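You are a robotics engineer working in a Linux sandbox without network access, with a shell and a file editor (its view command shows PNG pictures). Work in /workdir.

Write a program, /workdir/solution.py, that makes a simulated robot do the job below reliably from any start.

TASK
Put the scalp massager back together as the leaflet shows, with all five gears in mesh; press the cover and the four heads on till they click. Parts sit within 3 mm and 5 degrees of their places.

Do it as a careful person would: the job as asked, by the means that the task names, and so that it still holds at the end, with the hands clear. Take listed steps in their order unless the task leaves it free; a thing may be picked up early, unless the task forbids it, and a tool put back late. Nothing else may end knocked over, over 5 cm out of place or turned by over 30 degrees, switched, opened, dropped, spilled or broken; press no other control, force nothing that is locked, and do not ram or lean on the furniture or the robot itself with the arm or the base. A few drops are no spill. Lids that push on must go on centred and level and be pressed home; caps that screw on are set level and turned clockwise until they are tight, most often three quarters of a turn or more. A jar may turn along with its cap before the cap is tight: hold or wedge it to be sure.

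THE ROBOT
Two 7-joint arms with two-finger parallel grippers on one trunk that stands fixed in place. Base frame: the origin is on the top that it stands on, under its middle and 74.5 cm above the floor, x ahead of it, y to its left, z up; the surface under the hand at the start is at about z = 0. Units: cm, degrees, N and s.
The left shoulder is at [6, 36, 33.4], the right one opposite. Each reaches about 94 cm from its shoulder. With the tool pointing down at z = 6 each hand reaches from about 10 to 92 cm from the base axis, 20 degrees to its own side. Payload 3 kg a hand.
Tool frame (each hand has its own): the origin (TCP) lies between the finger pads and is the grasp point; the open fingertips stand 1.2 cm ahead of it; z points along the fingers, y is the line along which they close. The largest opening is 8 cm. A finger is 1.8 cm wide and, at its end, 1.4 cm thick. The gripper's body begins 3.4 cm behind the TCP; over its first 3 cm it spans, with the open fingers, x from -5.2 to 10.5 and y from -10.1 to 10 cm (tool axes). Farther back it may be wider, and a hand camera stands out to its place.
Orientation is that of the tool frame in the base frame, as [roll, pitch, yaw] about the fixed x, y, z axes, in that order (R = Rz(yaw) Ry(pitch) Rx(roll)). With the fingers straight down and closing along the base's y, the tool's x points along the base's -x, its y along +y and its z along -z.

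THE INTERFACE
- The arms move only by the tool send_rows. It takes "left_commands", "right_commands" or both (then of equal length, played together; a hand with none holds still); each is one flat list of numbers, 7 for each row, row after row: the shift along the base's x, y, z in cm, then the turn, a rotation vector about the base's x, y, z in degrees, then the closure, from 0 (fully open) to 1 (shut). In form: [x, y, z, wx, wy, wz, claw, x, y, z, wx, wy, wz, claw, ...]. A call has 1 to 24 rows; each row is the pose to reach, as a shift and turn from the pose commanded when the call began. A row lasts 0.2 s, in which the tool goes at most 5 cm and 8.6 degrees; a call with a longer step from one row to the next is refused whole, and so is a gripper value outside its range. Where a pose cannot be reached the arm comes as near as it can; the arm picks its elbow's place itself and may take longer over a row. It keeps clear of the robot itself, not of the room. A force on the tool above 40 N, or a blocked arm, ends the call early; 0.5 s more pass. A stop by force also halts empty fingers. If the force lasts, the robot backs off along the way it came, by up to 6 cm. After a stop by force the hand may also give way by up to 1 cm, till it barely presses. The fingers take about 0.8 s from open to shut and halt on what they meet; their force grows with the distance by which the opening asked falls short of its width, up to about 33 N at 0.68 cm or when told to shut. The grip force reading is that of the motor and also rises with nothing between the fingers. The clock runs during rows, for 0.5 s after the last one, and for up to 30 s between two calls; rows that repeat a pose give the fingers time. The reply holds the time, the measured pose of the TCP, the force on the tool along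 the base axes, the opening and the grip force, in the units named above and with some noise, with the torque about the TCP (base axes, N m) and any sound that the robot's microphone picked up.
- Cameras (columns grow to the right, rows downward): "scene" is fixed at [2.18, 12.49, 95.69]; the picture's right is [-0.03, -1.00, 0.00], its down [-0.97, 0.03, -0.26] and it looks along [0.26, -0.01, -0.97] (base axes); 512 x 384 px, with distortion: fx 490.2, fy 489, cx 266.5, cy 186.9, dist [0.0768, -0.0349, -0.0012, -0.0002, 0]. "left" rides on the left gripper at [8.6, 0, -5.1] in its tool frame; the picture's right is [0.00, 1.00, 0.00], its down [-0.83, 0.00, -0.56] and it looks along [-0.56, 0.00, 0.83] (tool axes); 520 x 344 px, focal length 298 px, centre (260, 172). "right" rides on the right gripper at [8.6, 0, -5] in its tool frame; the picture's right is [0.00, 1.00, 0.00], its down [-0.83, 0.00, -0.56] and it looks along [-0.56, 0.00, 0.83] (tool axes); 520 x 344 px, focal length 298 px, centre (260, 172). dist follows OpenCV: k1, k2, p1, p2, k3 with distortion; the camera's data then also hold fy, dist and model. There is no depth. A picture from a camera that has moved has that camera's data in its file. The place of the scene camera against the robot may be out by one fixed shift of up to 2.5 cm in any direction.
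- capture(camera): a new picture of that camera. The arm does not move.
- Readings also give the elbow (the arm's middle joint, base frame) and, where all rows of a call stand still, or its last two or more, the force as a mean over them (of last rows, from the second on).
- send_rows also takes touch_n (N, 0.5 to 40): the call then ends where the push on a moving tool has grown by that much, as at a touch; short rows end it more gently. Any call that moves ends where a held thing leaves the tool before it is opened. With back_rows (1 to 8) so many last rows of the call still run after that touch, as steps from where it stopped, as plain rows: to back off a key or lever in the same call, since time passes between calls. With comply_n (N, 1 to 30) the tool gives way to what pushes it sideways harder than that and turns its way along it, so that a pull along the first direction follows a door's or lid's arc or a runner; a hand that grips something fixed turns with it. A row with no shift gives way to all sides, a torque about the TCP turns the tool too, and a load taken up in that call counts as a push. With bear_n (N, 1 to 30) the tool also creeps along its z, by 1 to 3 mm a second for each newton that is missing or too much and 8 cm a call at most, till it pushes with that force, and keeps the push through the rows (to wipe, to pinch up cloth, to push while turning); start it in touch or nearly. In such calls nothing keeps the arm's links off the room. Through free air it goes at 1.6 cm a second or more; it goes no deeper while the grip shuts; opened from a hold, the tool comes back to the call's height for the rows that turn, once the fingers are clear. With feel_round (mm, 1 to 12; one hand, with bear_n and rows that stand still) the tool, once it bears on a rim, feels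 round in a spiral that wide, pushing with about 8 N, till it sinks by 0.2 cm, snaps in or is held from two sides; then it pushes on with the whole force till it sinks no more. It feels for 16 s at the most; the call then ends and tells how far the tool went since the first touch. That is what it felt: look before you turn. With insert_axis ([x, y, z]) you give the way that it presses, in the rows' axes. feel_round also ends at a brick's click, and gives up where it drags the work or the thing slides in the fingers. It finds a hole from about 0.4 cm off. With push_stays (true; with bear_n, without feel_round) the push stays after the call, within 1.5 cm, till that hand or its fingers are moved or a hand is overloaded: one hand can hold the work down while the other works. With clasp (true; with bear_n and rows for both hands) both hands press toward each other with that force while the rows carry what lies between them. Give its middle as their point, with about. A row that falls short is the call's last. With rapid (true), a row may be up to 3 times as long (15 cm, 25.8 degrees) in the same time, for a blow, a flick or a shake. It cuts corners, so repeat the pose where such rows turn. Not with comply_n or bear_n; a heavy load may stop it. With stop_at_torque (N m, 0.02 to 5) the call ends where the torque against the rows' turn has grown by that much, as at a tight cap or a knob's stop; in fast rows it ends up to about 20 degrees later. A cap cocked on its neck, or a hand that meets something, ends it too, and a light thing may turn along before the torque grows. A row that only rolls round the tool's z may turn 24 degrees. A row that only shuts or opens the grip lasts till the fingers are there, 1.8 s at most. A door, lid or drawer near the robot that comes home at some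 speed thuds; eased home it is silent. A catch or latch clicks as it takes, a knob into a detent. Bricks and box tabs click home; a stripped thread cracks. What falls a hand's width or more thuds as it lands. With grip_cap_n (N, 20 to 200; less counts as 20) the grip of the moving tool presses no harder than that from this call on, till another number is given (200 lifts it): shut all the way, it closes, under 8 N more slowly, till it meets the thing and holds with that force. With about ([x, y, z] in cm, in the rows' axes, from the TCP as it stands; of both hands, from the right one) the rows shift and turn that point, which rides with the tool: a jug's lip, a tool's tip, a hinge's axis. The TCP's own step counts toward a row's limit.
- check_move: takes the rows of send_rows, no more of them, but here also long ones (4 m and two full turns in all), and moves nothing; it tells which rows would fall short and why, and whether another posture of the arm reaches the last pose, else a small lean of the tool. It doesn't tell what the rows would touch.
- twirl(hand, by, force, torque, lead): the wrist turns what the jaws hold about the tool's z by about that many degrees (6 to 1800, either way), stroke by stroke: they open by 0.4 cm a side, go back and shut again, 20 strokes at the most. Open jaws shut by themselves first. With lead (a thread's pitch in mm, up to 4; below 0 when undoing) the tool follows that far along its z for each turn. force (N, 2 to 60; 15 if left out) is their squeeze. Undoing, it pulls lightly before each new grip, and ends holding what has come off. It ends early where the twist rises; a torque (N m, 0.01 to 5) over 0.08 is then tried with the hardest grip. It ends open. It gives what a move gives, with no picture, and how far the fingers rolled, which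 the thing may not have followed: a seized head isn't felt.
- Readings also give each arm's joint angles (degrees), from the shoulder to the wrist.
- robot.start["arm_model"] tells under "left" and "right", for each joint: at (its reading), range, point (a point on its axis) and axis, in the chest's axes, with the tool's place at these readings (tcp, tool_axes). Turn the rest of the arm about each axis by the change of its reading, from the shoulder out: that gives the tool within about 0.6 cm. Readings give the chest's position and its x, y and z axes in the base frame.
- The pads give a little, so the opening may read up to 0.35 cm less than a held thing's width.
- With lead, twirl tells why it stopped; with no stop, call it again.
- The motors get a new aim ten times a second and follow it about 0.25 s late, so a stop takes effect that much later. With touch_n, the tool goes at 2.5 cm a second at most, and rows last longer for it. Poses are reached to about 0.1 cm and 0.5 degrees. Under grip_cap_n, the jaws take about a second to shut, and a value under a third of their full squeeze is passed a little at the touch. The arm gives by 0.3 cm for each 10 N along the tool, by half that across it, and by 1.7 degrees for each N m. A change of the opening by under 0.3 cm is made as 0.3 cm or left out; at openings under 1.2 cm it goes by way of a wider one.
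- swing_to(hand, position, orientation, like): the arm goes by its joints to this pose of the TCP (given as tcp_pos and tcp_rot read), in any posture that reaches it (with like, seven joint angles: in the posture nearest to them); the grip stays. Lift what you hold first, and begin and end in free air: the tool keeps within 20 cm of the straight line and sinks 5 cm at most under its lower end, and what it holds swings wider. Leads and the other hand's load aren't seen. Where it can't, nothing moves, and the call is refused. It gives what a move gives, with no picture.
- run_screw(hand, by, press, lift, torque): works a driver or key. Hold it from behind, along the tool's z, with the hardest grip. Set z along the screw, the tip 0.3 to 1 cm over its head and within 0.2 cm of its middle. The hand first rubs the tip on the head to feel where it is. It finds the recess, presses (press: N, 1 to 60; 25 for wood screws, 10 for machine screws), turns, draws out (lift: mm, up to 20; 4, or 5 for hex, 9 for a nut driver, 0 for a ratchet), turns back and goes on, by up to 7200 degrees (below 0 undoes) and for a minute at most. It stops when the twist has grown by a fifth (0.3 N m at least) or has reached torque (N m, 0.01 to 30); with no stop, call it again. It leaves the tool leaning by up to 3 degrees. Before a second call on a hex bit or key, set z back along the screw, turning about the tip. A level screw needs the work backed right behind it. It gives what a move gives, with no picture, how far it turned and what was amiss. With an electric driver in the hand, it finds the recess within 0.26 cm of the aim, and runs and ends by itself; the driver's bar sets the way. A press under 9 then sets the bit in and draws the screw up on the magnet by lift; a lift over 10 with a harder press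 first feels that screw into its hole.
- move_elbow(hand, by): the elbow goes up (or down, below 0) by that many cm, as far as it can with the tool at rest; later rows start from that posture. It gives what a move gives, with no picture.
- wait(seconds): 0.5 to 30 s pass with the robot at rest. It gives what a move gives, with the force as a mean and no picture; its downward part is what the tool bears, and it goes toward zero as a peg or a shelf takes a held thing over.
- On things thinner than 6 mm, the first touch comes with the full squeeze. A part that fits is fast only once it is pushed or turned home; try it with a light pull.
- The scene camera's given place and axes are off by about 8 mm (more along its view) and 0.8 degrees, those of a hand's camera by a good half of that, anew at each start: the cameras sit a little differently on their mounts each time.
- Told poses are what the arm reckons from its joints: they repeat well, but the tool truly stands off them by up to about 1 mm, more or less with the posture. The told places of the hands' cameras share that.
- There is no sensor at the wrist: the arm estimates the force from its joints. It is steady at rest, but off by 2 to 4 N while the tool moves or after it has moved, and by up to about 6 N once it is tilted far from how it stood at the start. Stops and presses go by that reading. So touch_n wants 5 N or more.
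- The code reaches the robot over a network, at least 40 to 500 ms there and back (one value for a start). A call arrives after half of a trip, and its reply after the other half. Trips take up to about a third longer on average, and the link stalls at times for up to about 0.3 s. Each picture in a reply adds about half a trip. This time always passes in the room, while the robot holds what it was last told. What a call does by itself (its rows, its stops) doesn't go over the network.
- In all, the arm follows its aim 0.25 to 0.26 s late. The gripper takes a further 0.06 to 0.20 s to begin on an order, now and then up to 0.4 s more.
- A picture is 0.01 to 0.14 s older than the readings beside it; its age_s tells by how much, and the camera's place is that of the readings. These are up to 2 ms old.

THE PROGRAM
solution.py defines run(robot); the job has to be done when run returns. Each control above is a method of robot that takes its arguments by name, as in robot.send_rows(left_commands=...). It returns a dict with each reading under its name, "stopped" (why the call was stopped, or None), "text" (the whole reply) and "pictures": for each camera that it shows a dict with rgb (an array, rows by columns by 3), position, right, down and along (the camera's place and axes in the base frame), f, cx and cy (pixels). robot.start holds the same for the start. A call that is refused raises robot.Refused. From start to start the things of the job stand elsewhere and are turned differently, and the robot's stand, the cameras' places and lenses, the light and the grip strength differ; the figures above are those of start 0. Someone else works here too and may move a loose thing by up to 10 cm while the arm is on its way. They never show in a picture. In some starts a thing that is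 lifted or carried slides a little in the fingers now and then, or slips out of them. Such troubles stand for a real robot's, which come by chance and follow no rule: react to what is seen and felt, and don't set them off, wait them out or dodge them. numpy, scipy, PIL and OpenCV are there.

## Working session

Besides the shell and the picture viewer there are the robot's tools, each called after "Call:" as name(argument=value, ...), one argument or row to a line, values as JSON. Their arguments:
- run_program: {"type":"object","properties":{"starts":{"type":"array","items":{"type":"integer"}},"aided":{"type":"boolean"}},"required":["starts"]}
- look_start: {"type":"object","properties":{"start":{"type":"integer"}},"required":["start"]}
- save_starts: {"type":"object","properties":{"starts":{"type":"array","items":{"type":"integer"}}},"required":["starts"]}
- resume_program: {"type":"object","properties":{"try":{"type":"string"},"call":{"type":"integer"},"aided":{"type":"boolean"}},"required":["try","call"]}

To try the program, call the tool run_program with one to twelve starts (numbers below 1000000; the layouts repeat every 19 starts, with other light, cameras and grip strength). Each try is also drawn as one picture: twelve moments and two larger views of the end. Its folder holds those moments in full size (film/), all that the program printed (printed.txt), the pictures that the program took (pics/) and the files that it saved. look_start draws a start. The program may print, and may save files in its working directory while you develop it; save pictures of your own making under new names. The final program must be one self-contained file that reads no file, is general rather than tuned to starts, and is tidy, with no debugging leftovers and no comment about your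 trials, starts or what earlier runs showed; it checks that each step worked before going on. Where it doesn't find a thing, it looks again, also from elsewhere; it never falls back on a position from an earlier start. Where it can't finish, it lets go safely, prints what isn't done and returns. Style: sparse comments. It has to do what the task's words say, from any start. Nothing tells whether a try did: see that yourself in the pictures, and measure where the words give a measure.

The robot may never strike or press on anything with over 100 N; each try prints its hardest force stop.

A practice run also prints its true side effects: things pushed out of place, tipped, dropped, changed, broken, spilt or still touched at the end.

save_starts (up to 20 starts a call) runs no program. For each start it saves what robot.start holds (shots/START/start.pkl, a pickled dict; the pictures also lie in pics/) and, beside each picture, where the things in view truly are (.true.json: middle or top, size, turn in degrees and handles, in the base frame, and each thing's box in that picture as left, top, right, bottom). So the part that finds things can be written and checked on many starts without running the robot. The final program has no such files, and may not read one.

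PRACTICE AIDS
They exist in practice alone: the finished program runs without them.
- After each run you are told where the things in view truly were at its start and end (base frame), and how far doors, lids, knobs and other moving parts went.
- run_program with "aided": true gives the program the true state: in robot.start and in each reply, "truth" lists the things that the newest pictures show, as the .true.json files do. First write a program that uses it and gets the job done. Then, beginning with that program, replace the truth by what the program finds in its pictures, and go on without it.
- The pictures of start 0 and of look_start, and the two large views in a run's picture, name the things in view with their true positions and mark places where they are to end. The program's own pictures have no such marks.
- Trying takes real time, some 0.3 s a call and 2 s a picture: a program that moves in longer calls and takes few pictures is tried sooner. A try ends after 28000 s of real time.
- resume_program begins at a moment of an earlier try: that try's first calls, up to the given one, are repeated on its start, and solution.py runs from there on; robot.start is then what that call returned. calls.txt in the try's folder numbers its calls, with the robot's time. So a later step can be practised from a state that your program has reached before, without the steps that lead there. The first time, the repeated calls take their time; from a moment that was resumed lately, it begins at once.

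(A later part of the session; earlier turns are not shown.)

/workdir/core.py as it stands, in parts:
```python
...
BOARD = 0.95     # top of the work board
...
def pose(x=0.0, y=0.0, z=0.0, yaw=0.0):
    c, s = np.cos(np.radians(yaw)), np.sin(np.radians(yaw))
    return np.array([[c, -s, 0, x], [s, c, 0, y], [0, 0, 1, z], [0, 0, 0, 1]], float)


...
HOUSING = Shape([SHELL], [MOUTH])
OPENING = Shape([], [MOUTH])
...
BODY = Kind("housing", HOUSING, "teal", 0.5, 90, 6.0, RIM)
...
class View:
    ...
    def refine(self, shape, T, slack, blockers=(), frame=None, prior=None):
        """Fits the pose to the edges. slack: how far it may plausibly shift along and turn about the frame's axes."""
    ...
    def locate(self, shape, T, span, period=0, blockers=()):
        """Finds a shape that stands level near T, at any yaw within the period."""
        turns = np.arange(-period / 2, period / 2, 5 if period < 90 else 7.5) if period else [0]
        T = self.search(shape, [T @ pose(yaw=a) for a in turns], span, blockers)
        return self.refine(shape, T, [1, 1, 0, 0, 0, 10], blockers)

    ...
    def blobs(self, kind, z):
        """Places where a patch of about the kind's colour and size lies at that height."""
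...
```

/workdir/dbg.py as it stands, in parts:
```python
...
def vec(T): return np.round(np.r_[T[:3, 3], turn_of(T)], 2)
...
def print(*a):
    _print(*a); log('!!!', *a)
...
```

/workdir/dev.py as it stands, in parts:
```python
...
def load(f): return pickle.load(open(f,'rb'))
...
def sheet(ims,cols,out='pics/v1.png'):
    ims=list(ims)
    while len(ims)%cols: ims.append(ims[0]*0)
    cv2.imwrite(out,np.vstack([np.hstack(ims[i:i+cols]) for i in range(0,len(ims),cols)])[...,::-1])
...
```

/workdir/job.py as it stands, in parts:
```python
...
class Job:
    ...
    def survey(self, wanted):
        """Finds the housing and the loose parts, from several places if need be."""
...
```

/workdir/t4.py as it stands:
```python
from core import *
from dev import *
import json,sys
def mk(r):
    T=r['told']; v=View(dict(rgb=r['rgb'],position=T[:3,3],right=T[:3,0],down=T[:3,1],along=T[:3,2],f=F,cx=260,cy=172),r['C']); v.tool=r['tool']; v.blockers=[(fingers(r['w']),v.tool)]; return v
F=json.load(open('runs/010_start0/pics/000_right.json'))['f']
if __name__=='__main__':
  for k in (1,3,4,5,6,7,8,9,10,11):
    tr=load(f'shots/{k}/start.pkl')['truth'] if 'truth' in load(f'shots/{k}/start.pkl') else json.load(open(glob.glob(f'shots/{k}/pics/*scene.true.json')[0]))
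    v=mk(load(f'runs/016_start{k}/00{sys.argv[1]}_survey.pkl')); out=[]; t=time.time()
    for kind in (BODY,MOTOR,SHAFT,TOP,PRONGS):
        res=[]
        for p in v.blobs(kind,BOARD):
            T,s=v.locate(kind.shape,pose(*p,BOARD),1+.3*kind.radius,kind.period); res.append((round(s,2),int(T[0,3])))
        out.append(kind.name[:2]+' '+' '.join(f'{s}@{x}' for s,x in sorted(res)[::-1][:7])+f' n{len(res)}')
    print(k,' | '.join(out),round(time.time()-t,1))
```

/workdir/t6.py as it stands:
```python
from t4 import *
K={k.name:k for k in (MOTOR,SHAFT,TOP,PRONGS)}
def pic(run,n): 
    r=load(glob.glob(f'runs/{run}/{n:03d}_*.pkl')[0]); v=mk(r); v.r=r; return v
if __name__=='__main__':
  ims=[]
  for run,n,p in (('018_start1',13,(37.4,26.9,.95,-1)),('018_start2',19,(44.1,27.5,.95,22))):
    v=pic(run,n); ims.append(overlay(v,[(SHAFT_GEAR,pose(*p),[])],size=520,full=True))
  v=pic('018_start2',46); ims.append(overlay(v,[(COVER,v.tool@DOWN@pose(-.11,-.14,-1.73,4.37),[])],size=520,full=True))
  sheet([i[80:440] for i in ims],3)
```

Call:
run_program(
  starts=[7,8,9,10,11,12,13,14,15,16,17,18],
)

```text
start 7: the program ran to its end; ended at 430 s after 264 calls; force stops 0; side effects: none; picture: runs/019_start7/film.png
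truly, at the start (base frame, cm): scalp massager middle [32.6, 15.0, 3.6], turned -88.0 degrees; motor gear middle [26.1, 26.3, 1.7], turned -81.0 degrees; shaft gear middle [34.1, 27.6, 2.7], turned -88.0 degrees; shaft gear middle [33.8, 35.1, 2.7], turned -77.0 degrees; shaft gear middle [41.6, 27.9, 2.7], turned -66.0 degrees; shaft gear middle [41.3, 35.4, 2.7], turned -55.0 degrees; gear cover middle [43.8, -0.5, 1.8], turned -84.0 degrees; massage head middle [26.1, 2.2, 2.3], turned -88.0 degrees; massage head middle [26.4, -4.8, 2.3], turned -68.0 degrees; massage head middle [33.1, 2.5, 2.3], turned -48.0 degrees; massage head middle [33.4, -4.5, 2.3], turned -28.0 degrees; leaflet middle [61.5, 16.2, 14.2], turned -88.0 degrees; work board middle [45.1, 15.5, 0.5], turned -88.0 degrees
truly, at the end (base frame, cm): shaft gear middle [30.4, 17.4, 6.3], turned -165.0 degrees; shaft gear middle [35.1, 12.8, 6.3], turned -139.0 degrees
The massager is assembled.

start 8: the program ran to its end; ended at 422 s after 286 calls; force stops 0; side effects: none; picture: runs/019_start8/film.png
truly, at the start (base frame, cm): scalp massager middle [34.3, 14.3, 3.6], turned -91.0 degrees; motor gear middle [28.4, 25.9, 1.7], turned -84.0 degrees; shaft gear middle [36.4, 26.8, 2.7], turned -91.0 degrees; shaft gear middle [36.5, 34.3, 2.7], turned -80.0 degrees; shaft gear middle [43.9, 26.7, 2.7], turned -69.0 degrees; shaft gear middle [44.0, 34.2, 2.7], turned -58.0 degrees; gear cover middle [44.5, -1.8, 1.8], turned -87.0 degrees; massage head middle [27.1, 1.9, 2.3], turned -91.0 degrees; massage head middle [27.0, -5.1, 2.3], turned -71.0 degrees; massage head middle [34.1, 1.8, 2.3], turned -51.0 degrees; massage head middle [34.0, -5.2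, 2.3], turned -31.0 degrees; leaflet middle [63.1, 13.9, 14.2], turned -91.0 degrees; work board middle [46.8, 14.1, 0.5], turned -91.0 degrees
truly, at the end (base frame, cm): scalp massager middle [34.5, 14.4, 3.6], turned -88.0 degrees; motor gear middle [34.5, 14.3, 5.3], turned 94.0 degrees; shaft gear middle [36.7, 16.8, 6.3], turned -73.0 degrees; shaft gear middle [32.3, 12.0, 6.3], turned -103.0 degrees; shaft gear middle [32.1, 16.6, 6.3], turned -164.0 degrees; shaft gear middle [36.9, 12.1, 6.3], turned -74.0 degrees; gear cover middle [34.5, 14.4, 7.2], turned -88.0 degrees; massage head middle [32.1, 16.6, 8.4], turned 1.0 degrees; massage head middle [36.9, 12.2, 8.4], turned -88.0 degrees; massage head middle [36.7, 16.8, 8.4], turned -87.0 degrees; massage head middle [32.3, 12.0, 8.4], turned 2.0 degrees
The massager is assembled.

start 9: the program ran to its end; ended at 183 s after 105 calls; force stops 0; side effects: none; picture: runs/019_start9/film.png
truly, at the start (base frame, cm): scalp massager middle [31.4, 15.2, 3.6], turned -84.0 degrees; motor gear middle [24.3, 26.0, 1.7], turned -77.0 degrees; shaft gear middle [32.2, 27.8, 2.7], turned -84.0 degrees; shaft gear middle [31.4, 35.3, 2.7], turned -73.0 degrees; shaft gear middle [39.6, 28.6, 2.7], turned -62.0 degrees; shaft gear middle [38.9, 36.0, 2.7], turned -51.0 degrees; gear cover middle [43.4, 0.3, 1.8], turned -80.0 degrees; massage head middle [25.7, 2.1, 2.3], turned -84.0 degrees; massage head middle [26.4, -4.9, 2.3], turned -64.0 degrees; massage head middle [32.6, 2.7, 2.3], turned -44.0 degrees; massage head middle [33.3, -4.2, 2.3], turned -24.0 degrees; leaflet middle [60.1, 18.0, 14.2], turned -84.0 degrees; work board middle [43.8, 16.4, 0.5], turned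 -84.0 degrees
truly, at the end (base frame, cm): scalp massager middle [31.4, 15.2, 3.6], turned -85.0 degrees; motor gear middle [31.5, 15.2, 5.3], turned -83.0 degrees; shaft gear middle [33.5, 17.7, 6.3], turned -72.0 degrees; shaft gear middle [31.4, 35.3, 2.7], turned -73.0 degrees; shaft gear middle [35.3, 23.9, 2.7], turned -7.0 degrees; shaft gear middle [38.9, 36.0, 2.7], turned -51.0 degrees; gear cover middle [43.4, 0.3, 1.8], turned -80.0 degrees; massage head middle [25.7, 2.1, 2.3], turned -84.0 degrees; massage head middle [26.4, -4.9, 2.3], turned -64.0 degrees; massage head middle [32.6, 2.7, 2.3], turned -44.0 degrees; massage head middle [33.3, -4.2, 2.3], turned -24.0 degrees
Trying again: the shaft gear slipped out of the fingers.
Trying again: neither hand can get at the shaft gear.
Trying again: neither hand can get at the shaft gear.
Trying again: neither hand can get at the shaft gear.
Trying again: neither hand can get at the shaft gear.
Trying again: neither hand can get at the shaft gear.
Not fitted: shaft gear, shaft gear, shaft gear, cover, head, head, head, head

start 10: the program ran to its end; ended at 445 s after 252 calls; force stops 0; side effects: none; picture: runs/019_start10/film.png
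truly, at the start (base frame, cm): scalp massager middle [32.4, 14.5, 3.6], turned -87.0 degrees; motor gear middle [25.9, 25.7, 1.7], turned -80.0 degrees; shaft gear middle [33.8, 27.1, 2.7], turned -87.0 degrees; shaft gear middle [33.5, 34.6, 2.7], turned -76.0 degrees; shaft gear middle [41.3, 27.5, 2.7], turned -65.0 degrees; shaft gear middle [40.9, 34.9, 2.7], turned -54.0 degrees; gear cover middle [43.7, -1.0, 1.8], turned -83.0 degrees; massage head middle [26.1, 1.7, 2.3], turned -87.0 degrees; massage head middle [26.4, -5.3, 2.3], turned -67.0 degrees; massage head middle [33.1, 2.0, 2.3], turned -47.0 degrees; massage head middle [33.4, -5.0, 2.3], turned -27.0 degrees; leaflet middle [61.3, 15.9, 14.2], turned -87.0 degrees; work board middle [44.9, 15.1, 0.5], turned -87.0 degrees
truly, at the end (base frame, cm): scalp massager middle [32.4, 15.0, 3.6], turned -83.0 degrees; gear cover middle [32.4, 15.0, 7.2], turned -83.0 degrees; massage head middle [29.9, 17.0, 8.4], turned 7.0 degrees; massage head middle [35.0, 12.9, 8.4], turned -84.0 degrees; massage head middle [34.5, 17.5, 8.4], turned -83.0 degrees; massage head middle [30.4, 12.4, 8.4], turned 7.0 degrees
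The massager is assembled.

start 11: the program ran to its end; ended at 422 s after 251 calls; force stops 0; side effects: none; picture: runs/019_start11/film.png
truly, at the start (base frame, cm): scalp massager middle [32.3, 14.4, 3.6], turned -85.0 degrees; motor gear middle [25.4, 25.3, 1.7], turned -78.0 degrees; shaft gear middle [33.2, 27.0, 2.7], turned -85.0 degrees; shaft gear middle [32.6, 34.5, 2.7], turned -74.0 degrees; shaft gear middle [40.7, 27.7, 2.7], turned -63.0 degrees; shaft gear middle [40.1, 35.2, 2.7], turned -52.0 degrees; gear cover middle [44.2, -0.6, 1.8], turned -81.0 degrees; massage head middle [26.5, 1.3, 2.3], turned -85.0 degrees; massage head middle [27.1, -5.6, 2.3], turned -65.0 degrees; massage head middle [33.4, 2.0, 2.3], turned -45.0 degrees; massage head middle [34.1, -5.0, 2.3], turned -25.0 degrees; leaflet middle [61.1, 16.9, 14.2], turned -85.0 degrees; work board middle [44.8, 15.5, 0.5], turned -85.0 degrees
truly, at the end (base frame, cm): scalp massager middle [32.3, 14.5, 3.6], turned -82.0 degrees; gear cover middle [32.3, 14.5, 7.2], turned -82.0 degrees; massage head middle [29.6, 16.5, 8.4], turned 8.0 degrees; massage head middle [34.8, 12.6, 8.4], turned -83.0 degrees; massage head middle [34.2, 17.2, 8.4], turned -82.0 degrees; massage head middle [30.3, 12.0, 8.4], turned 7.0 degrees
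The massager is assembled.

start 12: the program ran to its end; ended at 530 s after 298 calls; force stops 0; side effects: none; picture: runs/019_start12/film.png
truly, at the start (base frame, cm): scalp massager middle [35.8, 14.3, 3.6], turned -90.0 degrees; motor gear middle [29.7, 25.8, 1.7], turned -83.0 degrees; shaft gear middle [37.7, 26.8, 2.7], turned -90.0 degrees; shaft gear middle [37.7, 34.3, 2.7], turned -79.0 degrees; shaft gear middle [45.2, 26.9, 2.7], turned -68.0 degrees; shaft gear middle [45.2, 34.4, 2.7], turned -57.0 degrees; gear cover middle [46.3, -1.6, 1.8], turned -86.0 degrees; massage head middle [28.8, 1.8, 2.3], turned -90.0 degrees; massage head middle [28.9, -5.2, 2.3], turned -70.0 degrees; massage head middle [35.8, 1.8, 2.3], turned -50.0 degrees; massage head middle [35.9, -5.2, 2.3], turned -30.0 degrees; leaflet middle [64.7, 14.4, 14.2], turned -90.0 degrees; work board middle [48.3, 14.4, 0.5], turned -90.0 degrees
truly, at the end (base frame, cm): scalp massager middle [36.2, 14.6, 3.6], turned -87.0 degrees; motor gear middle [36.2, 14.6, 5.3], turned 94.0 degrees; shaft gear middle [33.7, 16.8, 6.3], turned -101.0 degrees; shaft gear middle [34.0, 12.2, 6.3], turned -70.0 degrees; shaft gear middle [38.4, 17.1, 6.3], turned -42.0 degrees; shaft gear middle [38.6, 12.5, 6.3], turned -70.0 degrees; gear cover middle [36.2, 14.6, 7.2], turned -87.0 degrees; massage head middle [33.7, 16.8, 8.4], turned 3.0 degrees; massage head middle [38.6, 12.5, 8.4], turned -87.0 degrees; massage head middle [38.4, 17.1, 8.4], turned -87.0 degrees; massage head middle [34.0, 12.2, 8.4], turned 3.0 degrees
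Trying again: the shaft gear is not where it was.
The massager is assembled.

start 13: the program ran to its end; ended at 490 s after 280 calls; force stops 0; side effects: none; picture: runs/019_start13/film.png
truly, at the start (base frame, cm): scalp massager middle [34.1, 14.9, 3.6], turned -88.0 degrees; motor gear middle [27.8, 26.2, 1.7], turned -81.0 degrees; shaft gear middle [35.7, 27.5, 2.7], turned -88.0 degrees; shaft gear middle [35.5, 35.0, 2.7], turned -77.0 degrees; shaft gear middle [43.2, 27.7, 2.7], turned -66.0 degrees; shaft gear middle [43.0, 35.2, 2.7], turned -55.0 degrees; gear cover middle [45.2, -0.7, 1.8], turned -84.0 degrees; massage head middle [27.6, 2.2, 2.3], turned -88.0 degrees; massage head middle [27.8, -4.8, 2.3], turned -68.0 degrees; massage head middle [34.6, 2.4, 2.3], turned -48.0 degrees; massage head middle [34.8, -4.6, 2.3], turned -28.0 degrees; leaflet middle [63.0, 15.9, 14.2], turned -88.0 degrees; work board middle [46.6, 15.3, 0.5], turned -88.0 degrees
truly, at the end (base frame, cm): scalp massager middle [34.1, 15.3, 3.6], turned -88.0 degrees; motor gear middle [34.1, 15.3, 5.3], turned 93.0 degrees; shaft gear middle [36.3, 17.7, 6.3], turned -73.0 degrees; shaft gear middle [31.9, 12.9, 6.3], turned -74.0 degrees; shaft gear middle [31.7, 17.5, 6.3], turned -163.0 degrees; shaft gear middle [36.5, 13.1, 6.3], turned -42.0 degrees; gear cover middle [34.1, 15.3, 7.2], turned -88.0 degrees; massage head middle [31.7, 17.5, 8.4], turned 2.0 degrees; massage head middle [36.5, 13.1, 8.4], turned -88.0 degrees; massage head middle [36.3, 17.7, 8.4], turned -88.0 degrees; massage head middle [31.9, 12.9, 8.4], turned 2.0 degrees
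The massager is assembled.

start 14: the program ran to its end; ended at 402 s after 280 calls; force stops 0; side effects: none; picture: runs/019_start14/film.png
truly, at the start (base frame, cm): scalp massager middle [35.0, 14.7, 3.6], turned -89.0 degrees; motor gear middle [28.8, 26.1, 1.7], turned -82.0 degrees; shaft gear middle [36.8, 27.2, 2.7], turned -89.0 degrees; shaft gear middle [36.7, 34.7, 2.7], turned -78.0 degrees; shaft gear middle [44.3, 27.3, 2.7], turned -67.0 degrees; shaft gear middle [44.2, 34.8, 2.7], turned -56.0 degrees; gear cover middle [45.7, -1.2, 1.8], turned -85.0 degrees; massage head middle [28.1, 2.1, 2.3], turned -89.0 degrees; massage head middle [28.2, -4.9, 2.3], turned -69.0 degrees; massage head middle [35.1, 2.2, 2.3], turned -49.0 degrees; massage head middle [35.2, -4.8, 2.3], turned -29.0 degrees; leaflet middle [63.8, 15.0, 14.2], turned -89.0 degrees; work board middle [47.5, 14.8, 0.5], turned -89.0 degrees
truly, at the end (base frame, cm): scalp massager middle [35.0, 14.9, 3.6], turned -87.0 degrees; motor gear middle [35.0, 14.9, 5.3], turned 94.0 degrees; shaft gear middle [37.2, 17.3, 6.3], turned -102.0 degrees; shaft gear middle [32.8, 12.5, 6.3], turned -72.0 degrees; shaft gear middle [32.6, 17.1, 6.3], turned -162.0 degrees; shaft gear middle [37.4, 12.7, 6.3], turned -71.0 degrees; gear cover middle [35.0, 14.9, 7.2], turned -87.0 degrees; massage head middle [32.6, 17.1, 8.4], turned 2.0 degrees; massage head middle [37.4, 12.7, 8.4], turned -88.0 degrees; massage head middle [37.2, 17.3, 8.4], turned -88.0 degrees; massage head middle [32.8, 12.5, 8.4], turned 2.0 degrees
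The massager is assembled.

start 15: the program ran to its end; ended at 530 s after 274 calls; force stops 0; side effects: none; picture: runs/019_start15/film.png
truly, at the start (base frame, cm): scalp massager middle [31.8, 14.8, 3.6], turned -90.0 degrees; motor gear middle [25.8, 26.3, 1.7], turned -83.0 degrees; shaft gear middle [33.8, 27.3, 2.7], turned -90.0 degrees; shaft gear middle [33.7, 34.8, 2.7], turned -79.0 degrees; shaft gear middle [41.3, 27.3, 2.7], turned -68.0 degrees; shaft gear middle [41.2, 34.8, 2.7], turned -57.0 degrees; gear cover middle [42.4, -1.2, 1.8], turned -86.0 degrees; massage head middle [24.9, 2.2, 2.3], turned -90.0 degrees; massage head middle [24.9, -4.8, 2.3], turned -70.0 degrees; massage head middle [31.9, 2.3, 2.3], turned -50.0 degrees; massage head middle [31.9, -4.7, 2.3], turned -30.0 degrees; leaflet middle [60.7, 14.9, 14.2], turned -90.0 degrees; work board middle [44.3, 14.8, 0.5], turned -90.0 degrees
truly, at the end (base frame, cm): scalp massager middle [32.0, 15.1, 3.6], turned -88.0 degrees; gear cover middle [32.0, 15.1, 7.2], turned -86.0 degrees; massage head middle [29.6, 17.3, 8.4], turned 3.0 degrees; massage head middle [34.4, 12.8, 8.4], turned -86.0 degrees; massage head middle [34.2, 17.5, 8.4], turned -88.0 degrees; massage head middle [29.8, 12.7, 8.4], turned 2.0 degrees
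Trying again: the shaft gear could not be lined up.
The massager is assembled.

start 16: the program ran to its end; ended at 399 s after 273 calls; force stops 0; side effects: none; picture: runs/019_start16/film.png
truly, at the start (base frame, cm): scalp massager middle [32.4, 14.4, 3.6], turned -88.0 degrees; motor gear middle [26.0, 25.7, 1.7], turned -81.0 degrees; shaft gear middle [34.0, 27.0, 2.7], turned -88.0 degrees; shaft gear middle [33.7, 34.5, 2.7], turned -77.0 degrees; shaft gear middle [41.5, 27.2, 2.7], turned -66.0 degrees; shaft gear middle [41.2, 34.7, 2.7], turned -55.0 degrees; gear cover middle [43.4, -1.2, 1.8], turned -84.0 degrees; massage head middle [25.8, 1.7, 2.3], turned -88.0 degrees; massage head middle [26.0, -5.3, 2.3], turned -68.0 degrees; massage head middle [32.7, 1.9, 2.3], turned -48.0 degrees; massage head middle [33.0, -5.1, 2.3], turned -28.0 degrees; leaflet middle [61.2, 15.3, 14.2], turned -88.0 degrees; work board middle [44.9, 14.8, 0.5], turned -88.0 degrees
truly, at the end (base frame, cm): scalp massager middle [32.4, 14.6, 3.6], turned -87.0 degrees; gear cover middle [32.4, 14.6, 7.2], turned -87.0 degrees; massage head middle [30.0, 16.8, 8.4], turned 3.0 degrees; massage head middle [34.8, 12.4, 8.4], turned -87.0 degrees; massage head middle [34.6, 17.0, 8.4], turned -87.0 degrees; massage head middle [30.2, 12.2, 8.4], turned 3.0 degrees
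Trying again: the shaft gear is not where it was.
Trying again: the cover slipped out of the fingers.
The massager is assembled.

start 17: the program ran to its end; ended at 70 s after 83 calls; force stops 0; side effects: none; picture: runs/019_start17/film.png
truly, at the start (base frame, cm): scalp massager middle [32.9, 14.4, 3.6], turned -90.0 degrees; motor gear middle [26.9, 25.9, 1.7], turned -83.0 degrees; shaft gear middle [34.9, 26.9, 2.7], turned -90.0 degrees; shaft gear middle [34.9, 34.4, 2.7], turned -79.0 degrees; shaft gear middle [42.4, 26.9, 2.7], turned -68.0 degrees; shaft gear middle [42.4, 34.4, 2.7], turned -57.0 degrees; gear cover middle [43.5, -1.6, 1.8], turned -86.0 degrees; massage head middle [26.0, 1.9, 2.3], turned -90.0 degrees; massage head middle [26.0, -5.1, 2.3], turned -70.0 degrees; massage head middle [33.0, 1.9, 2.3], turned -50.0 degrees; massage head middle [33.0, -5.1, 2.3], turned -30.0 degrees; leaflet middle [61.8, 14.5, 14.2], turned -90.0 degrees; work board middle [45.4, 14.4, 0.5], turned -90.0 degrees
truly, at the end (base frame, cm): scalp massager middle [32.9, 14.4, 3.6], turned -90.0 degrees; motor gear middle [26.9, 25.9, 1.7], turned -83.0 degrees; shaft gear middle [34.9, 26.9, 2.7], turned -90.0 degrees; shaft gear middle [34.9, 34.4, 2.7], turned -79.0 degrees; shaft gear middle [42.4, 26.9, 2.7], turned -68.0 degrees; shaft gear middle [42.4, 34.4, 2.7], turned -57.0 degrees; gear cover middle [43.5, -1.6, 1.8], turned -86.0 degrees; massage head middle [26.0, 1.9, 2.3], turned -90.0 degrees; massage head middle [26.0, -5.1, 2.3], turned -70.0 degrees; massage head middle [33.0, 1.9, 2.3], turned -50.0 degrees; massage head middle [33.0, -5.1, 2.3], turned -30.0 degrees
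Trying again: no housing is to be seen.
Trying again: no housing is to be seen.
Trying again: no housing is to be seen.
Trying again: no housing is to be seen.
Trying again: no housing is to be seen.
Trying again: no housing is to be seen.
Not fitted: motor gear, shaft gear, shaft gear, shaft gear, shaft gear, cover, head, head, head, head

start 18: the program ran to its end; ended at 440 s after 256 calls; force stops 0; side effects: none; picture: runs/019_start18/film.png
truly, at the start (base frame, cm): scalp massager middle [28.8, 14.4, 3.6], turned -88.0 degrees; motor gear middle [22.3, 25.6, 1.7], turned -81.0 degrees; shaft gear middle [30.3, 26.9, 2.7], turned -88.0 degrees; shaft gear middle [30.0, 34.4, 2.7], turned -77.0 degrees; shaft gear middle [37.8, 27.2, 2.7], turned -66.0 degrees; shaft gear middle [37.5, 34.7, 2.7], turned -55.0 degrees; gear cover middle [39.9, -1.2, 1.8], turned -84.0 degrees; massage head middle [22.3, 1.6, 2.3], turned -88.0 degrees; massage head middle [22.5, -5.4, 2.3], turned -68.0 degrees; massage head middle [29.3, 1.9, 2.3], turned -48.0 degrees; massage head middle [29.5, -5.1, 2.3], turned -28.0 degrees; leaflet middle [57.6, 15.5, 14.2], turned -88.0 degrees; work board middle [41.3, 14.9, 0.5], turned -88.0 degrees
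truly, at the end (base frame, cm): scalp massager middle [28.9, 14.8, 3.6], turned -84.0 degrees; gear cover middle [28.9, 14.8, 7.2], turned -84.0 degrees; massage head middle [26.4, 16.9, 8.4], turned 5.0 degrees; massage head middle [31.4, 12.7, 8.4], turned -85.0 degrees; massage head middle [31.0, 17.4, 8.4], turned -84.0 degrees; massage head middle [26.8, 12.3, 8.4], turned 6.0 degrees
The massager is assembled.
```

```bash
cd /workdir && export OMP_NUM_THREADS=1 OPENBLAS_NUM_THREADS=1 && python3 an.py 019 | cut -c1-200 | grep -v '^$' | grep -v 'Trying again: n'
```

```text
019_start10 m 0.08|s -0.00|s 0.05|s 1.06 0.16|s 1.03 0.14|c 0.16 F21|h 0.80 F7|h 0.95 0.59 F7|h 0.87 0.58 F6|h 1.05 0.59 F6
   min fouc0.87 fouh0.53 foum0.48 fous0.42 helc0.68 helh0.53 helm0.45 hels0.36 houc0.96 houh0.59 houm0.96 hous0.92 insc0.81 insh0.66 insm0.47 inss0.49
   cal right [-0.36 0.22 0.68 0.01 0.14 -0.32] [32.32 14.6 0.95 0. 0. 2.98] 0.23
019_start11 m 0.97 0.06|s 0.01|s 0.05|s 0.92 0.03|s 0.05|c 0.21 F22|h 0.77 F7|h 0.82 0.65 F5|h 0.77 F12|h 0.63 F9
   min fouc0.9 fouh0.57 foum0.45 fous0.4 helc0.76 helh0.59 helm0.46 hels0.4 houc0.95 houh0.73 houm0.96 hous0.94 insc0.85 insh0.7 insm0.46 inss0.49
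   cal right [-0.03 -0.11 -0.07 -0.02 0. 0.63] [32.36 14.47 0.95 0. 0. 4.76] 0.16
   [27 hover t=149.8] s slid held [ 0.02 0.02 -2.52 0. 0. -46.82] 0.48 w 1.15 | was [0.03, 0.04, -2.52, 0.0, 0.0, -56.23]
019_start12 m 0.07|s|s 1.17 0.16|s 0.10|s 1.05 0.14|sL 0.94 0.07|c 0.19 F20|h 0.75 F8|h 0.86 0.60 F6|h 1.14 0.72 F7|h 0.84 0.58 F5
   min fouc0.88 fouh0.62 foum0.45 fous0.0 helc0.75 helh0.63 helm0.47 hels0.45 houc0.94 houh0.72 houm0.94 hous0.94 insc0.84 insh0.7 insm0.5 inss0.52
   cal right [-0.34 0.15 -0.46 -0.2 -0.22 0.23] [35.72 14.35 0.95 0. 0. 0.22] 0.18
   [9 hover t=53.4] m slid held [-0.01 0.03 -2. 0. 0. 41.7 ] 0.56 w 1.29 | was [-0.03, 0.02, -2.0, -0.0, -0.0, 37.53]
   [13 fetch t=76.0] !!! Trying again: the shaft gear is not where it was.  <- found [36.96 26.11 0.95 0. -0. 4.48] 0.0
   [18 hover t=102.1] s slid held [ -0.16 0.03 -2.56 0. 0. -17.26] 0.54 w 1.17 | was [-0.01, 0.05, -2.56, 0.0, 0.0, -23.87]
   [31 hover t=177.3] s slid held [ -0.04 0.04 -2.55 0. 0. -49.71] 0.55 w 1.17 | was [0.06, 0.02, -2.55, 0.0, 0.0, -61.62]
   cal left [-0.14 -0.41 -0.43 0.01 0.09 -0.16] [35.97 14.39 0.95 0. 0. 2.89] 0.19
   [60 hover t=386.3] h slid held [ 0.07 0.03 -1.66 0. -0. -57.19] 0.74 w 2.46 | was [-0.01, 0.03, -1.66, 0.0, -0.0, -44.66]
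   [67 hover t=440.4] h slid held [ -0.08 0.02 -1.56 0. -0. -31.28] 0.71 w 2.5 | was [-0.06, 0.03, -1.56, 0.0, -0.0, -44.33]
019_start13 m 0.11|s 0.95 0.02|s 1.05 0.13|s 0.06|sL 0.05|c 0.22 F23|h 0.87 0.61 F9|h 0.91 0.62 F6|h 1.02 0.52 F7|h 0.75 F8
   min fouc0.87 fouh0.57 foum0.45 fous0.39 helc0.74 helh0.55 helm0.46 hels0.39 houc0.97 houh0.64 houm0.95 hous0.91 insc0.82 insh0.75 insm0.51 inss0.49
   cal right [-0.41 0.01 0.29 0.37 0.62 -0.14] [34.08 14.87 0.95 0. 0. 2.19] 0.14
   [22 hover t=127.3] s slid held [ -0.06 -0.07 -2.58 0. 0. 130.21] 0.54 w 1.15 | was [0.04, -0.07, -2.58, 0.0, 0.0, 127.6]
   cal left [ 0.71 0.27 1.25 -0.4 0.23 -0.05] [33.97 15.14 0.95 0. 0. 2.35] 0.26
019_start14 m 0.11|s 0.01|s 0.06|s 0.93 0.06|sL 0.98 0.08|c 0.18 F22|h 0.76 F8|h 0.71 F7|h 1.11 0.66 F9|h 0.97 0.60 F10
   min fouc0.89 fouh0.59 foum0.46 fous0.46 helc0.75 helh0.61 helm0.44 hels0.43 houc0.96 houh0.71 houm0.94 hous0.92 insc0.88 insh0.7 insm0.49 inss0.51
   cal right [-0.22 0.61 0.23 -0.35 -0.07 -0.56] [35.03 14.74 0.95 0. 0. 0.69] 0.28
   cal left [-0.4 -0.08 0.44 -0.02 -0.05 -0.38] [34.84 14.82 0.95 0. 0. 1.89] 0.16
019_start15 m 0.99 0.04|s 0.94 0.08|s 0.04|s 1.02 0.07|s 0.18|c 1.84 1.17 0.18 F19|h 0.82 0.69 F7|h 0.84 0.54 F6|h 0.85 0.57 F6|h 1.00 0.60 F6
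   min fouc0.85 fouh0.54 foum0.47 fous0.38 helc0.75 helh0.37 helm0.42 hels0.35 houc0.93 houh0.57 houm0.97 hous0.92 insc0.83 insh0.63 insm0.44 inss0.52
   cal right [ 0.03 -0.51 0.62 -0.26 -0.18 -0.32] [31.75 14.82 0.95 0. 0. 0.3 ] 0.25
   [20 hover t=110.8] !!! Trying again: the shaft gear could not be lined up.  <- hover 1.5100000000000002 off [ 0.02 0.02 0. -0.33 0.25 29.39]
019_start16 m 0.03|s 0.03|s -0.00|s|s 1.09 0.12|s 0.03|c|c 0.17 F19|h 0.72 F9|h 0.78 F5|h 1.01 0.60 F6|h 0.54 F7
   min fouc0.86 fouh0.51 foum0.44 fous0.02 helc0.72 helh0.52 helm0.38 hels0.38 houc0.96 houh0.68 houm0.95 hous0.92 insc0.82 insh0.64 insm0.5 inss0.48
   cal right [-0.37 -0.08 0.01 -0.01 -0.05 -0.26] [32.37 14.28 0.95 0. 0. 1.83] 0.25
   [25 fetch t=120.1] !!! Trying again: the shaft gear is not where it was.  <- found [33.46 33.92 0.95 0. -0. -7.94] 0.02
   [36 hover t=174.6] s slid held [ -0.04 -0.09 -2.57 -0. 0. -23.29] 0.38 w 1.15 | was [0.04, -0.11, -2.57, -0.0, 0.0, -30.44]
   [42 fetch t=199.3] !!! Trying again: the cover slipped out of the fingers.  <- > right 202.1 at [43.26 -1.4 12.08] for [43.32 -1.36 12.12] w 0.0 ['heard: thud', 'stopped in row 7 (right hand): the 
019_start17 
   min 
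019_start18 m 0.04|s 0.05|s 0.96 0.07|s 0.98 0.14|s 0.05|c 0.18 F22|h 1.03 0.59 F6|h 0.99 0.62 F7|h 1.07 0.64 F7|h 1.08 0.65 F9
   min fouc0.83 fouh0.55 foum0.42 fous0.44 helc0.71 helh0.55 helm0.48 hels0.39 houc0.95 houh0.7 houm0.97 hous0.92 insc0.82 insh0.68 insm0.46 inss0.44
   cal right [-0.18 0.05 0.4 -0.16 -0.18 -0.18] [28.74 14.34 0.95 0. 0. 2.38] 0.21
019_start7 m -0.02|s 0.94 0.10|s 0.97 0.07|s 0.05|s 0.93 0.20|c 0.17 F22|h 1.03 0.63 F7|h 0.90 0.57 F6|h 0.84 0.56 F6|h 0.95 0.67 F7
   min fouc0.86 fouh0.6 foum0.44 fous0.43 helc0.75 helh0.51 helm0.45 hels0.37 houc0.96 houh0.71 houm0.96 hous0.94 insc0.8 insh0.67 insm0.45 inss0.47
   cal right [ 0.2 -0.2 0.6 -0.17 0.05 0.02] [32.58 14.93 0.95 0. 0. 2.44] 0.23
019_start8 m 0.07|s 0.04|s 0.97 0.07|s 1.04 0.09|sL 0.99 0.07|c 0.19 F21|h 0.91 0.62 F6|h 1.09 0.58 F6|h 0.86 0.58 F5|h 0.80 F10
   min fouc0.88 fouh0.57 foum0.49 fous0.43 helc0.72 helh0.49 helm0.44 hels0.4 houc0.94 houh0.67 houm0.98 hous0.93 insc0.83 insh0.67 insm0.49 inss0.53
   cal right [-0.12 -0.03 0.55 -0.21 -0.12 -0.23] [34.22 14.29 0.95 0. 0. -0.91] 0.19
   [27 hover t=135.8] s slid held [ 0.04 -0. -2.52 0. 0. -49.66] 0.46 w 1.15 | was [0.07, 0.0, -2.52, 0.0, 0.0, -31.97]
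   cal left [-0.23 -0.31 0.66 0.25 0.01 0.3 ] [34.38 14.17 0.95 0. 0. 1.47] 0.15
019_start9 m 0.05|s 0.96 0.06|s
   min foum0.4 fous0.46 helm0.43 hels0.45 houm0.95 hous0.96 insm0.48 inss0.49
   cal right [-0.33 0.18 0.32 -0.28 -0.3 0.02] [31.43 15.14 0.95 0. 0. 5.77] 0.14
   [20 fetch t=98.2] !!! Trying again: the shaft gear slipped out of the fingers.  <- > right 103.0 at [33.82 22.28 10.73] for [28.91 17.15 10.67] w 0.0 ['stopped in row 9 (right hand): the held thing
```

```bash
cd /workdir && export OMP_NUM_THREADS=1 OPENBLAS_NUM_THREADS=1 && cat > t11.py <<'E'
from t6 import *
ims=[]
for run,n in (('019_start17',1),('019_start17',4)):
    v=pic(run,n); ims.append(v.rgb[::-1,::-1]); print(v.rgb.mean((0,1)))
    for p in v.blobs(BODY,BOARD):
        T,s=v.locate(HOUSING,pose(*p,BOARD),4,90); T2,s2=v.refine(OPENING,T,[1,1,0,0,0,10]); print(n,p,vec(T),s,s2)
import glob
f=sorted(glob.glob('runs/019_start9/*survey.pkl'))[1]; ims.append(load(f)['rgb'][::-1,::-1])
sheet(ims,3)
E
python3 t11.py
```

```text
[146.199 123.397 103.371]
[155.407 133.513 114.493]
```

View /workdir/pics/v1.png

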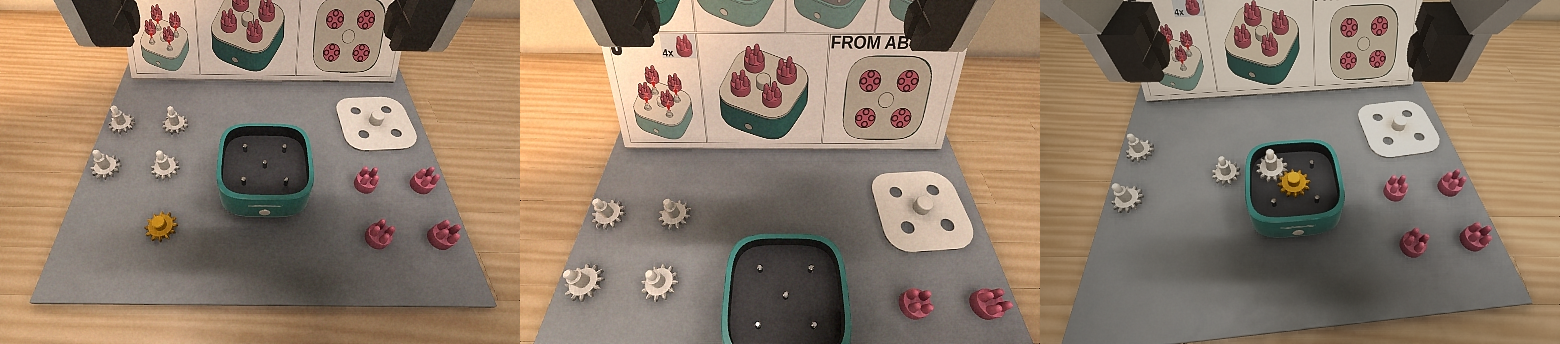

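```bash
cd /workdir && for r in 017_start0 018_start4 019_start9 019_start16; do echo == $r; grep -B9 -A3 'left the tool' runs/$r/log.txt | grep -v '  try' | grep -v 'housing \[' | cut -c1-170 | grep -E 'found|left the|fetch|survey ' | tail -5; done; echo; grep -v '  try' runs/019_start15/log.txt | sed -n '/\[16 /,/\[24 /p' | cut -c1-130; cat runs/019_start7/printed.txt | tail -5; ls runs/019_start7/film
```

```text
== 017_start0
   found [23.19 -4.69  0.95  0.   -0.   23.54] 0.62
  [62 fetch t=472.2]
   > right 477.8 at [27.39  4.72 12.06] for [31.45 13.6  12.04] w 0.0 ['heard: thud', 'stopped in row 6 (right hand): the held thing left the tool; the commanded pose is 
  [63 survey t=485.6]
  [64 survey t=490.1]
== 018_start4
   found [ 32.26   2.6    0.95  -0.    -0.   -42.25] 0.62
  [44 fetch t=202.7]
   > right 204.4 at [32.08  2.63 11.79] for [32.14  2.65 12.1 ] w 0.0 ['stopped in row 6 (right hand): the held thing left the tool; the commanded pose is now the measure
  [45 survey t=209.0]
survey [30.69 15.24  0.95  0.    0.    6.57] leaflet [50.71 17.91  0.95  0.    0.    7.29] [('h', 26.2, -5.1), ('h', 25.3, 1.8), ('h', 32.0, 2.6), ('h', 33.1, -4.2)]
== 019_start9
   found [39.65 28.51  0.95 -0.    0.   -2.24] 0.57
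  [20 fetch t=98.2]
   > right 103.0 at [33.82 22.28 10.73] for [28.91 17.15 10.67] w 0.0 ['stopped in row 9 (right hand): the held thing left the tool; the commanded pose is now the measure
  [21 survey t=107.9]
survey [31.46 15.12  0.95  0.    0.    5.59] leaflet [50.39 17.66  0.95  0.    0.    5.95] [('s', 31.4, 35.2), ('s', 38.8, 36.0), ('s', 35.3, 23.9), ('c', 43.5, 0.2), ('h
== 019_start16
   found [43.29 -1.39  0.95  0.   -0.    5.86] 0.86
  [42 fetch t=199.3]
   > right 202.1 at [43.26 -1.4  12.08] for [43.32 -1.36 12.12] w 0.0 ['heard: thud', 'stopped in row 7 (right hand): the held thing left the tool; the commanded pose is 
  [43 survey t=206.5]
survey [32.42 14.33  0.95  0.    0.    2.82] leaflet [52.01 15.23  0.95  0.    0.    1.5 ] [('c', 43.4, -1.5), ('h', 25.8, 1.7), ('h', 26.0, -5.4), ('h', 32.8, 1.8), ('h'

  [16 hover t=99.0]
   held [  0.01   0.01  -2.52   0.     0.   135.45] 0.49 w 1.15
   housing [31.71 14.89  0.95 -0.   -0.    0.14] 0.97
   hover 3.6100000000000003 off [ 0.04  0.03 -0.03 -0.18  0.29  0.49]
  [17 hover t=101.5]
   held [ -0.     0.01  -2.52   0.     0.   135.58] 0.46 w 1.15
   housing [31.71 14.89  0.95 -0.   -0.    0.11] 0.97
   hover 1.5100000000000002 off [ -0.01  -0.01   0.    -0.23   0.22 -29.82]
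  [18 hover t=104.6]
   held [ -0.     0.01  -2.52   0.     0.   135.34] 0.44 w 1.15
   housing [31.7  14.87  0.95 -0.   -0.    0.14] 0.98
   hover 1.5100000000000002 off [ 0.    0.09 -0.05 -0.4   0.16 29.78]
  [19 hover t=107.8]
   held [ -0.     0.02  -2.52   0.     0.   135.6 ] 0.46 w 1.15
   housing [31.72 14.86  0.95 -0.   -0.    0.09] 0.97
   hover 1.5100000000000002 off [ -0.02  -0.04   0.04  -0.23   0.29 -29.36]
  [20 hover t=110.8]
   held [ -0.     0.01  -2.52   0.     0.   135.17] 0.44 w 1.15
   housing [31.72 14.89  0.95 -0.   -0.    0.14] 0.97
   hover 1.5100000000000002 off [ 0.02  0.02  0.   -0.33  0.25 29.39]
!!! Trying again: the shaft gear could not be lined up.
  [21 survey t=116.9]
survey [31.83 14.9   0.95  0.    0.    0.05] leaflet [52.17 15.08  0.95  0.    0.    0.2 ] [('s', 33.8, 34.9), ('s', 41.4, 27.5), 
  [22 hover t=121.8]
   held [  0.01   0.01  -2.52   0.     0.   135.4 ] 0.48 w 1.15
   housing [31.71 14.88  0.95 -0.    0.    0.07] 0.97
   hover 3.6100000000000003 off [ 0.13  0.03 -0.03 -0.4   0.36  0.04]
  [23 hover t=124.3]
   held [ -0.01   0.01  -2.52   0.     0.   135.23] 0.44 w 1.15
   housing [31.73 14.87  0.95 -0.    0.    0.08] 0.97
   hover 1.5100000000000002 off [-0.02  0.03 -0.01 -0.4   0.34 -0.16]
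   down 0.94 off [-0.    0.04]
   down 0.08 off [ 0.02 -0.01]
  [24 inspect t=141.0]
The massager is assembled.
00_0s.png
01_24s.png
02_47s.png
03_72s.png
04_96s.png
05_117s.png
06_152s.png
07_182s.png
08_231s.png
09_290s.png
10_343s.png
11_430s.png
```

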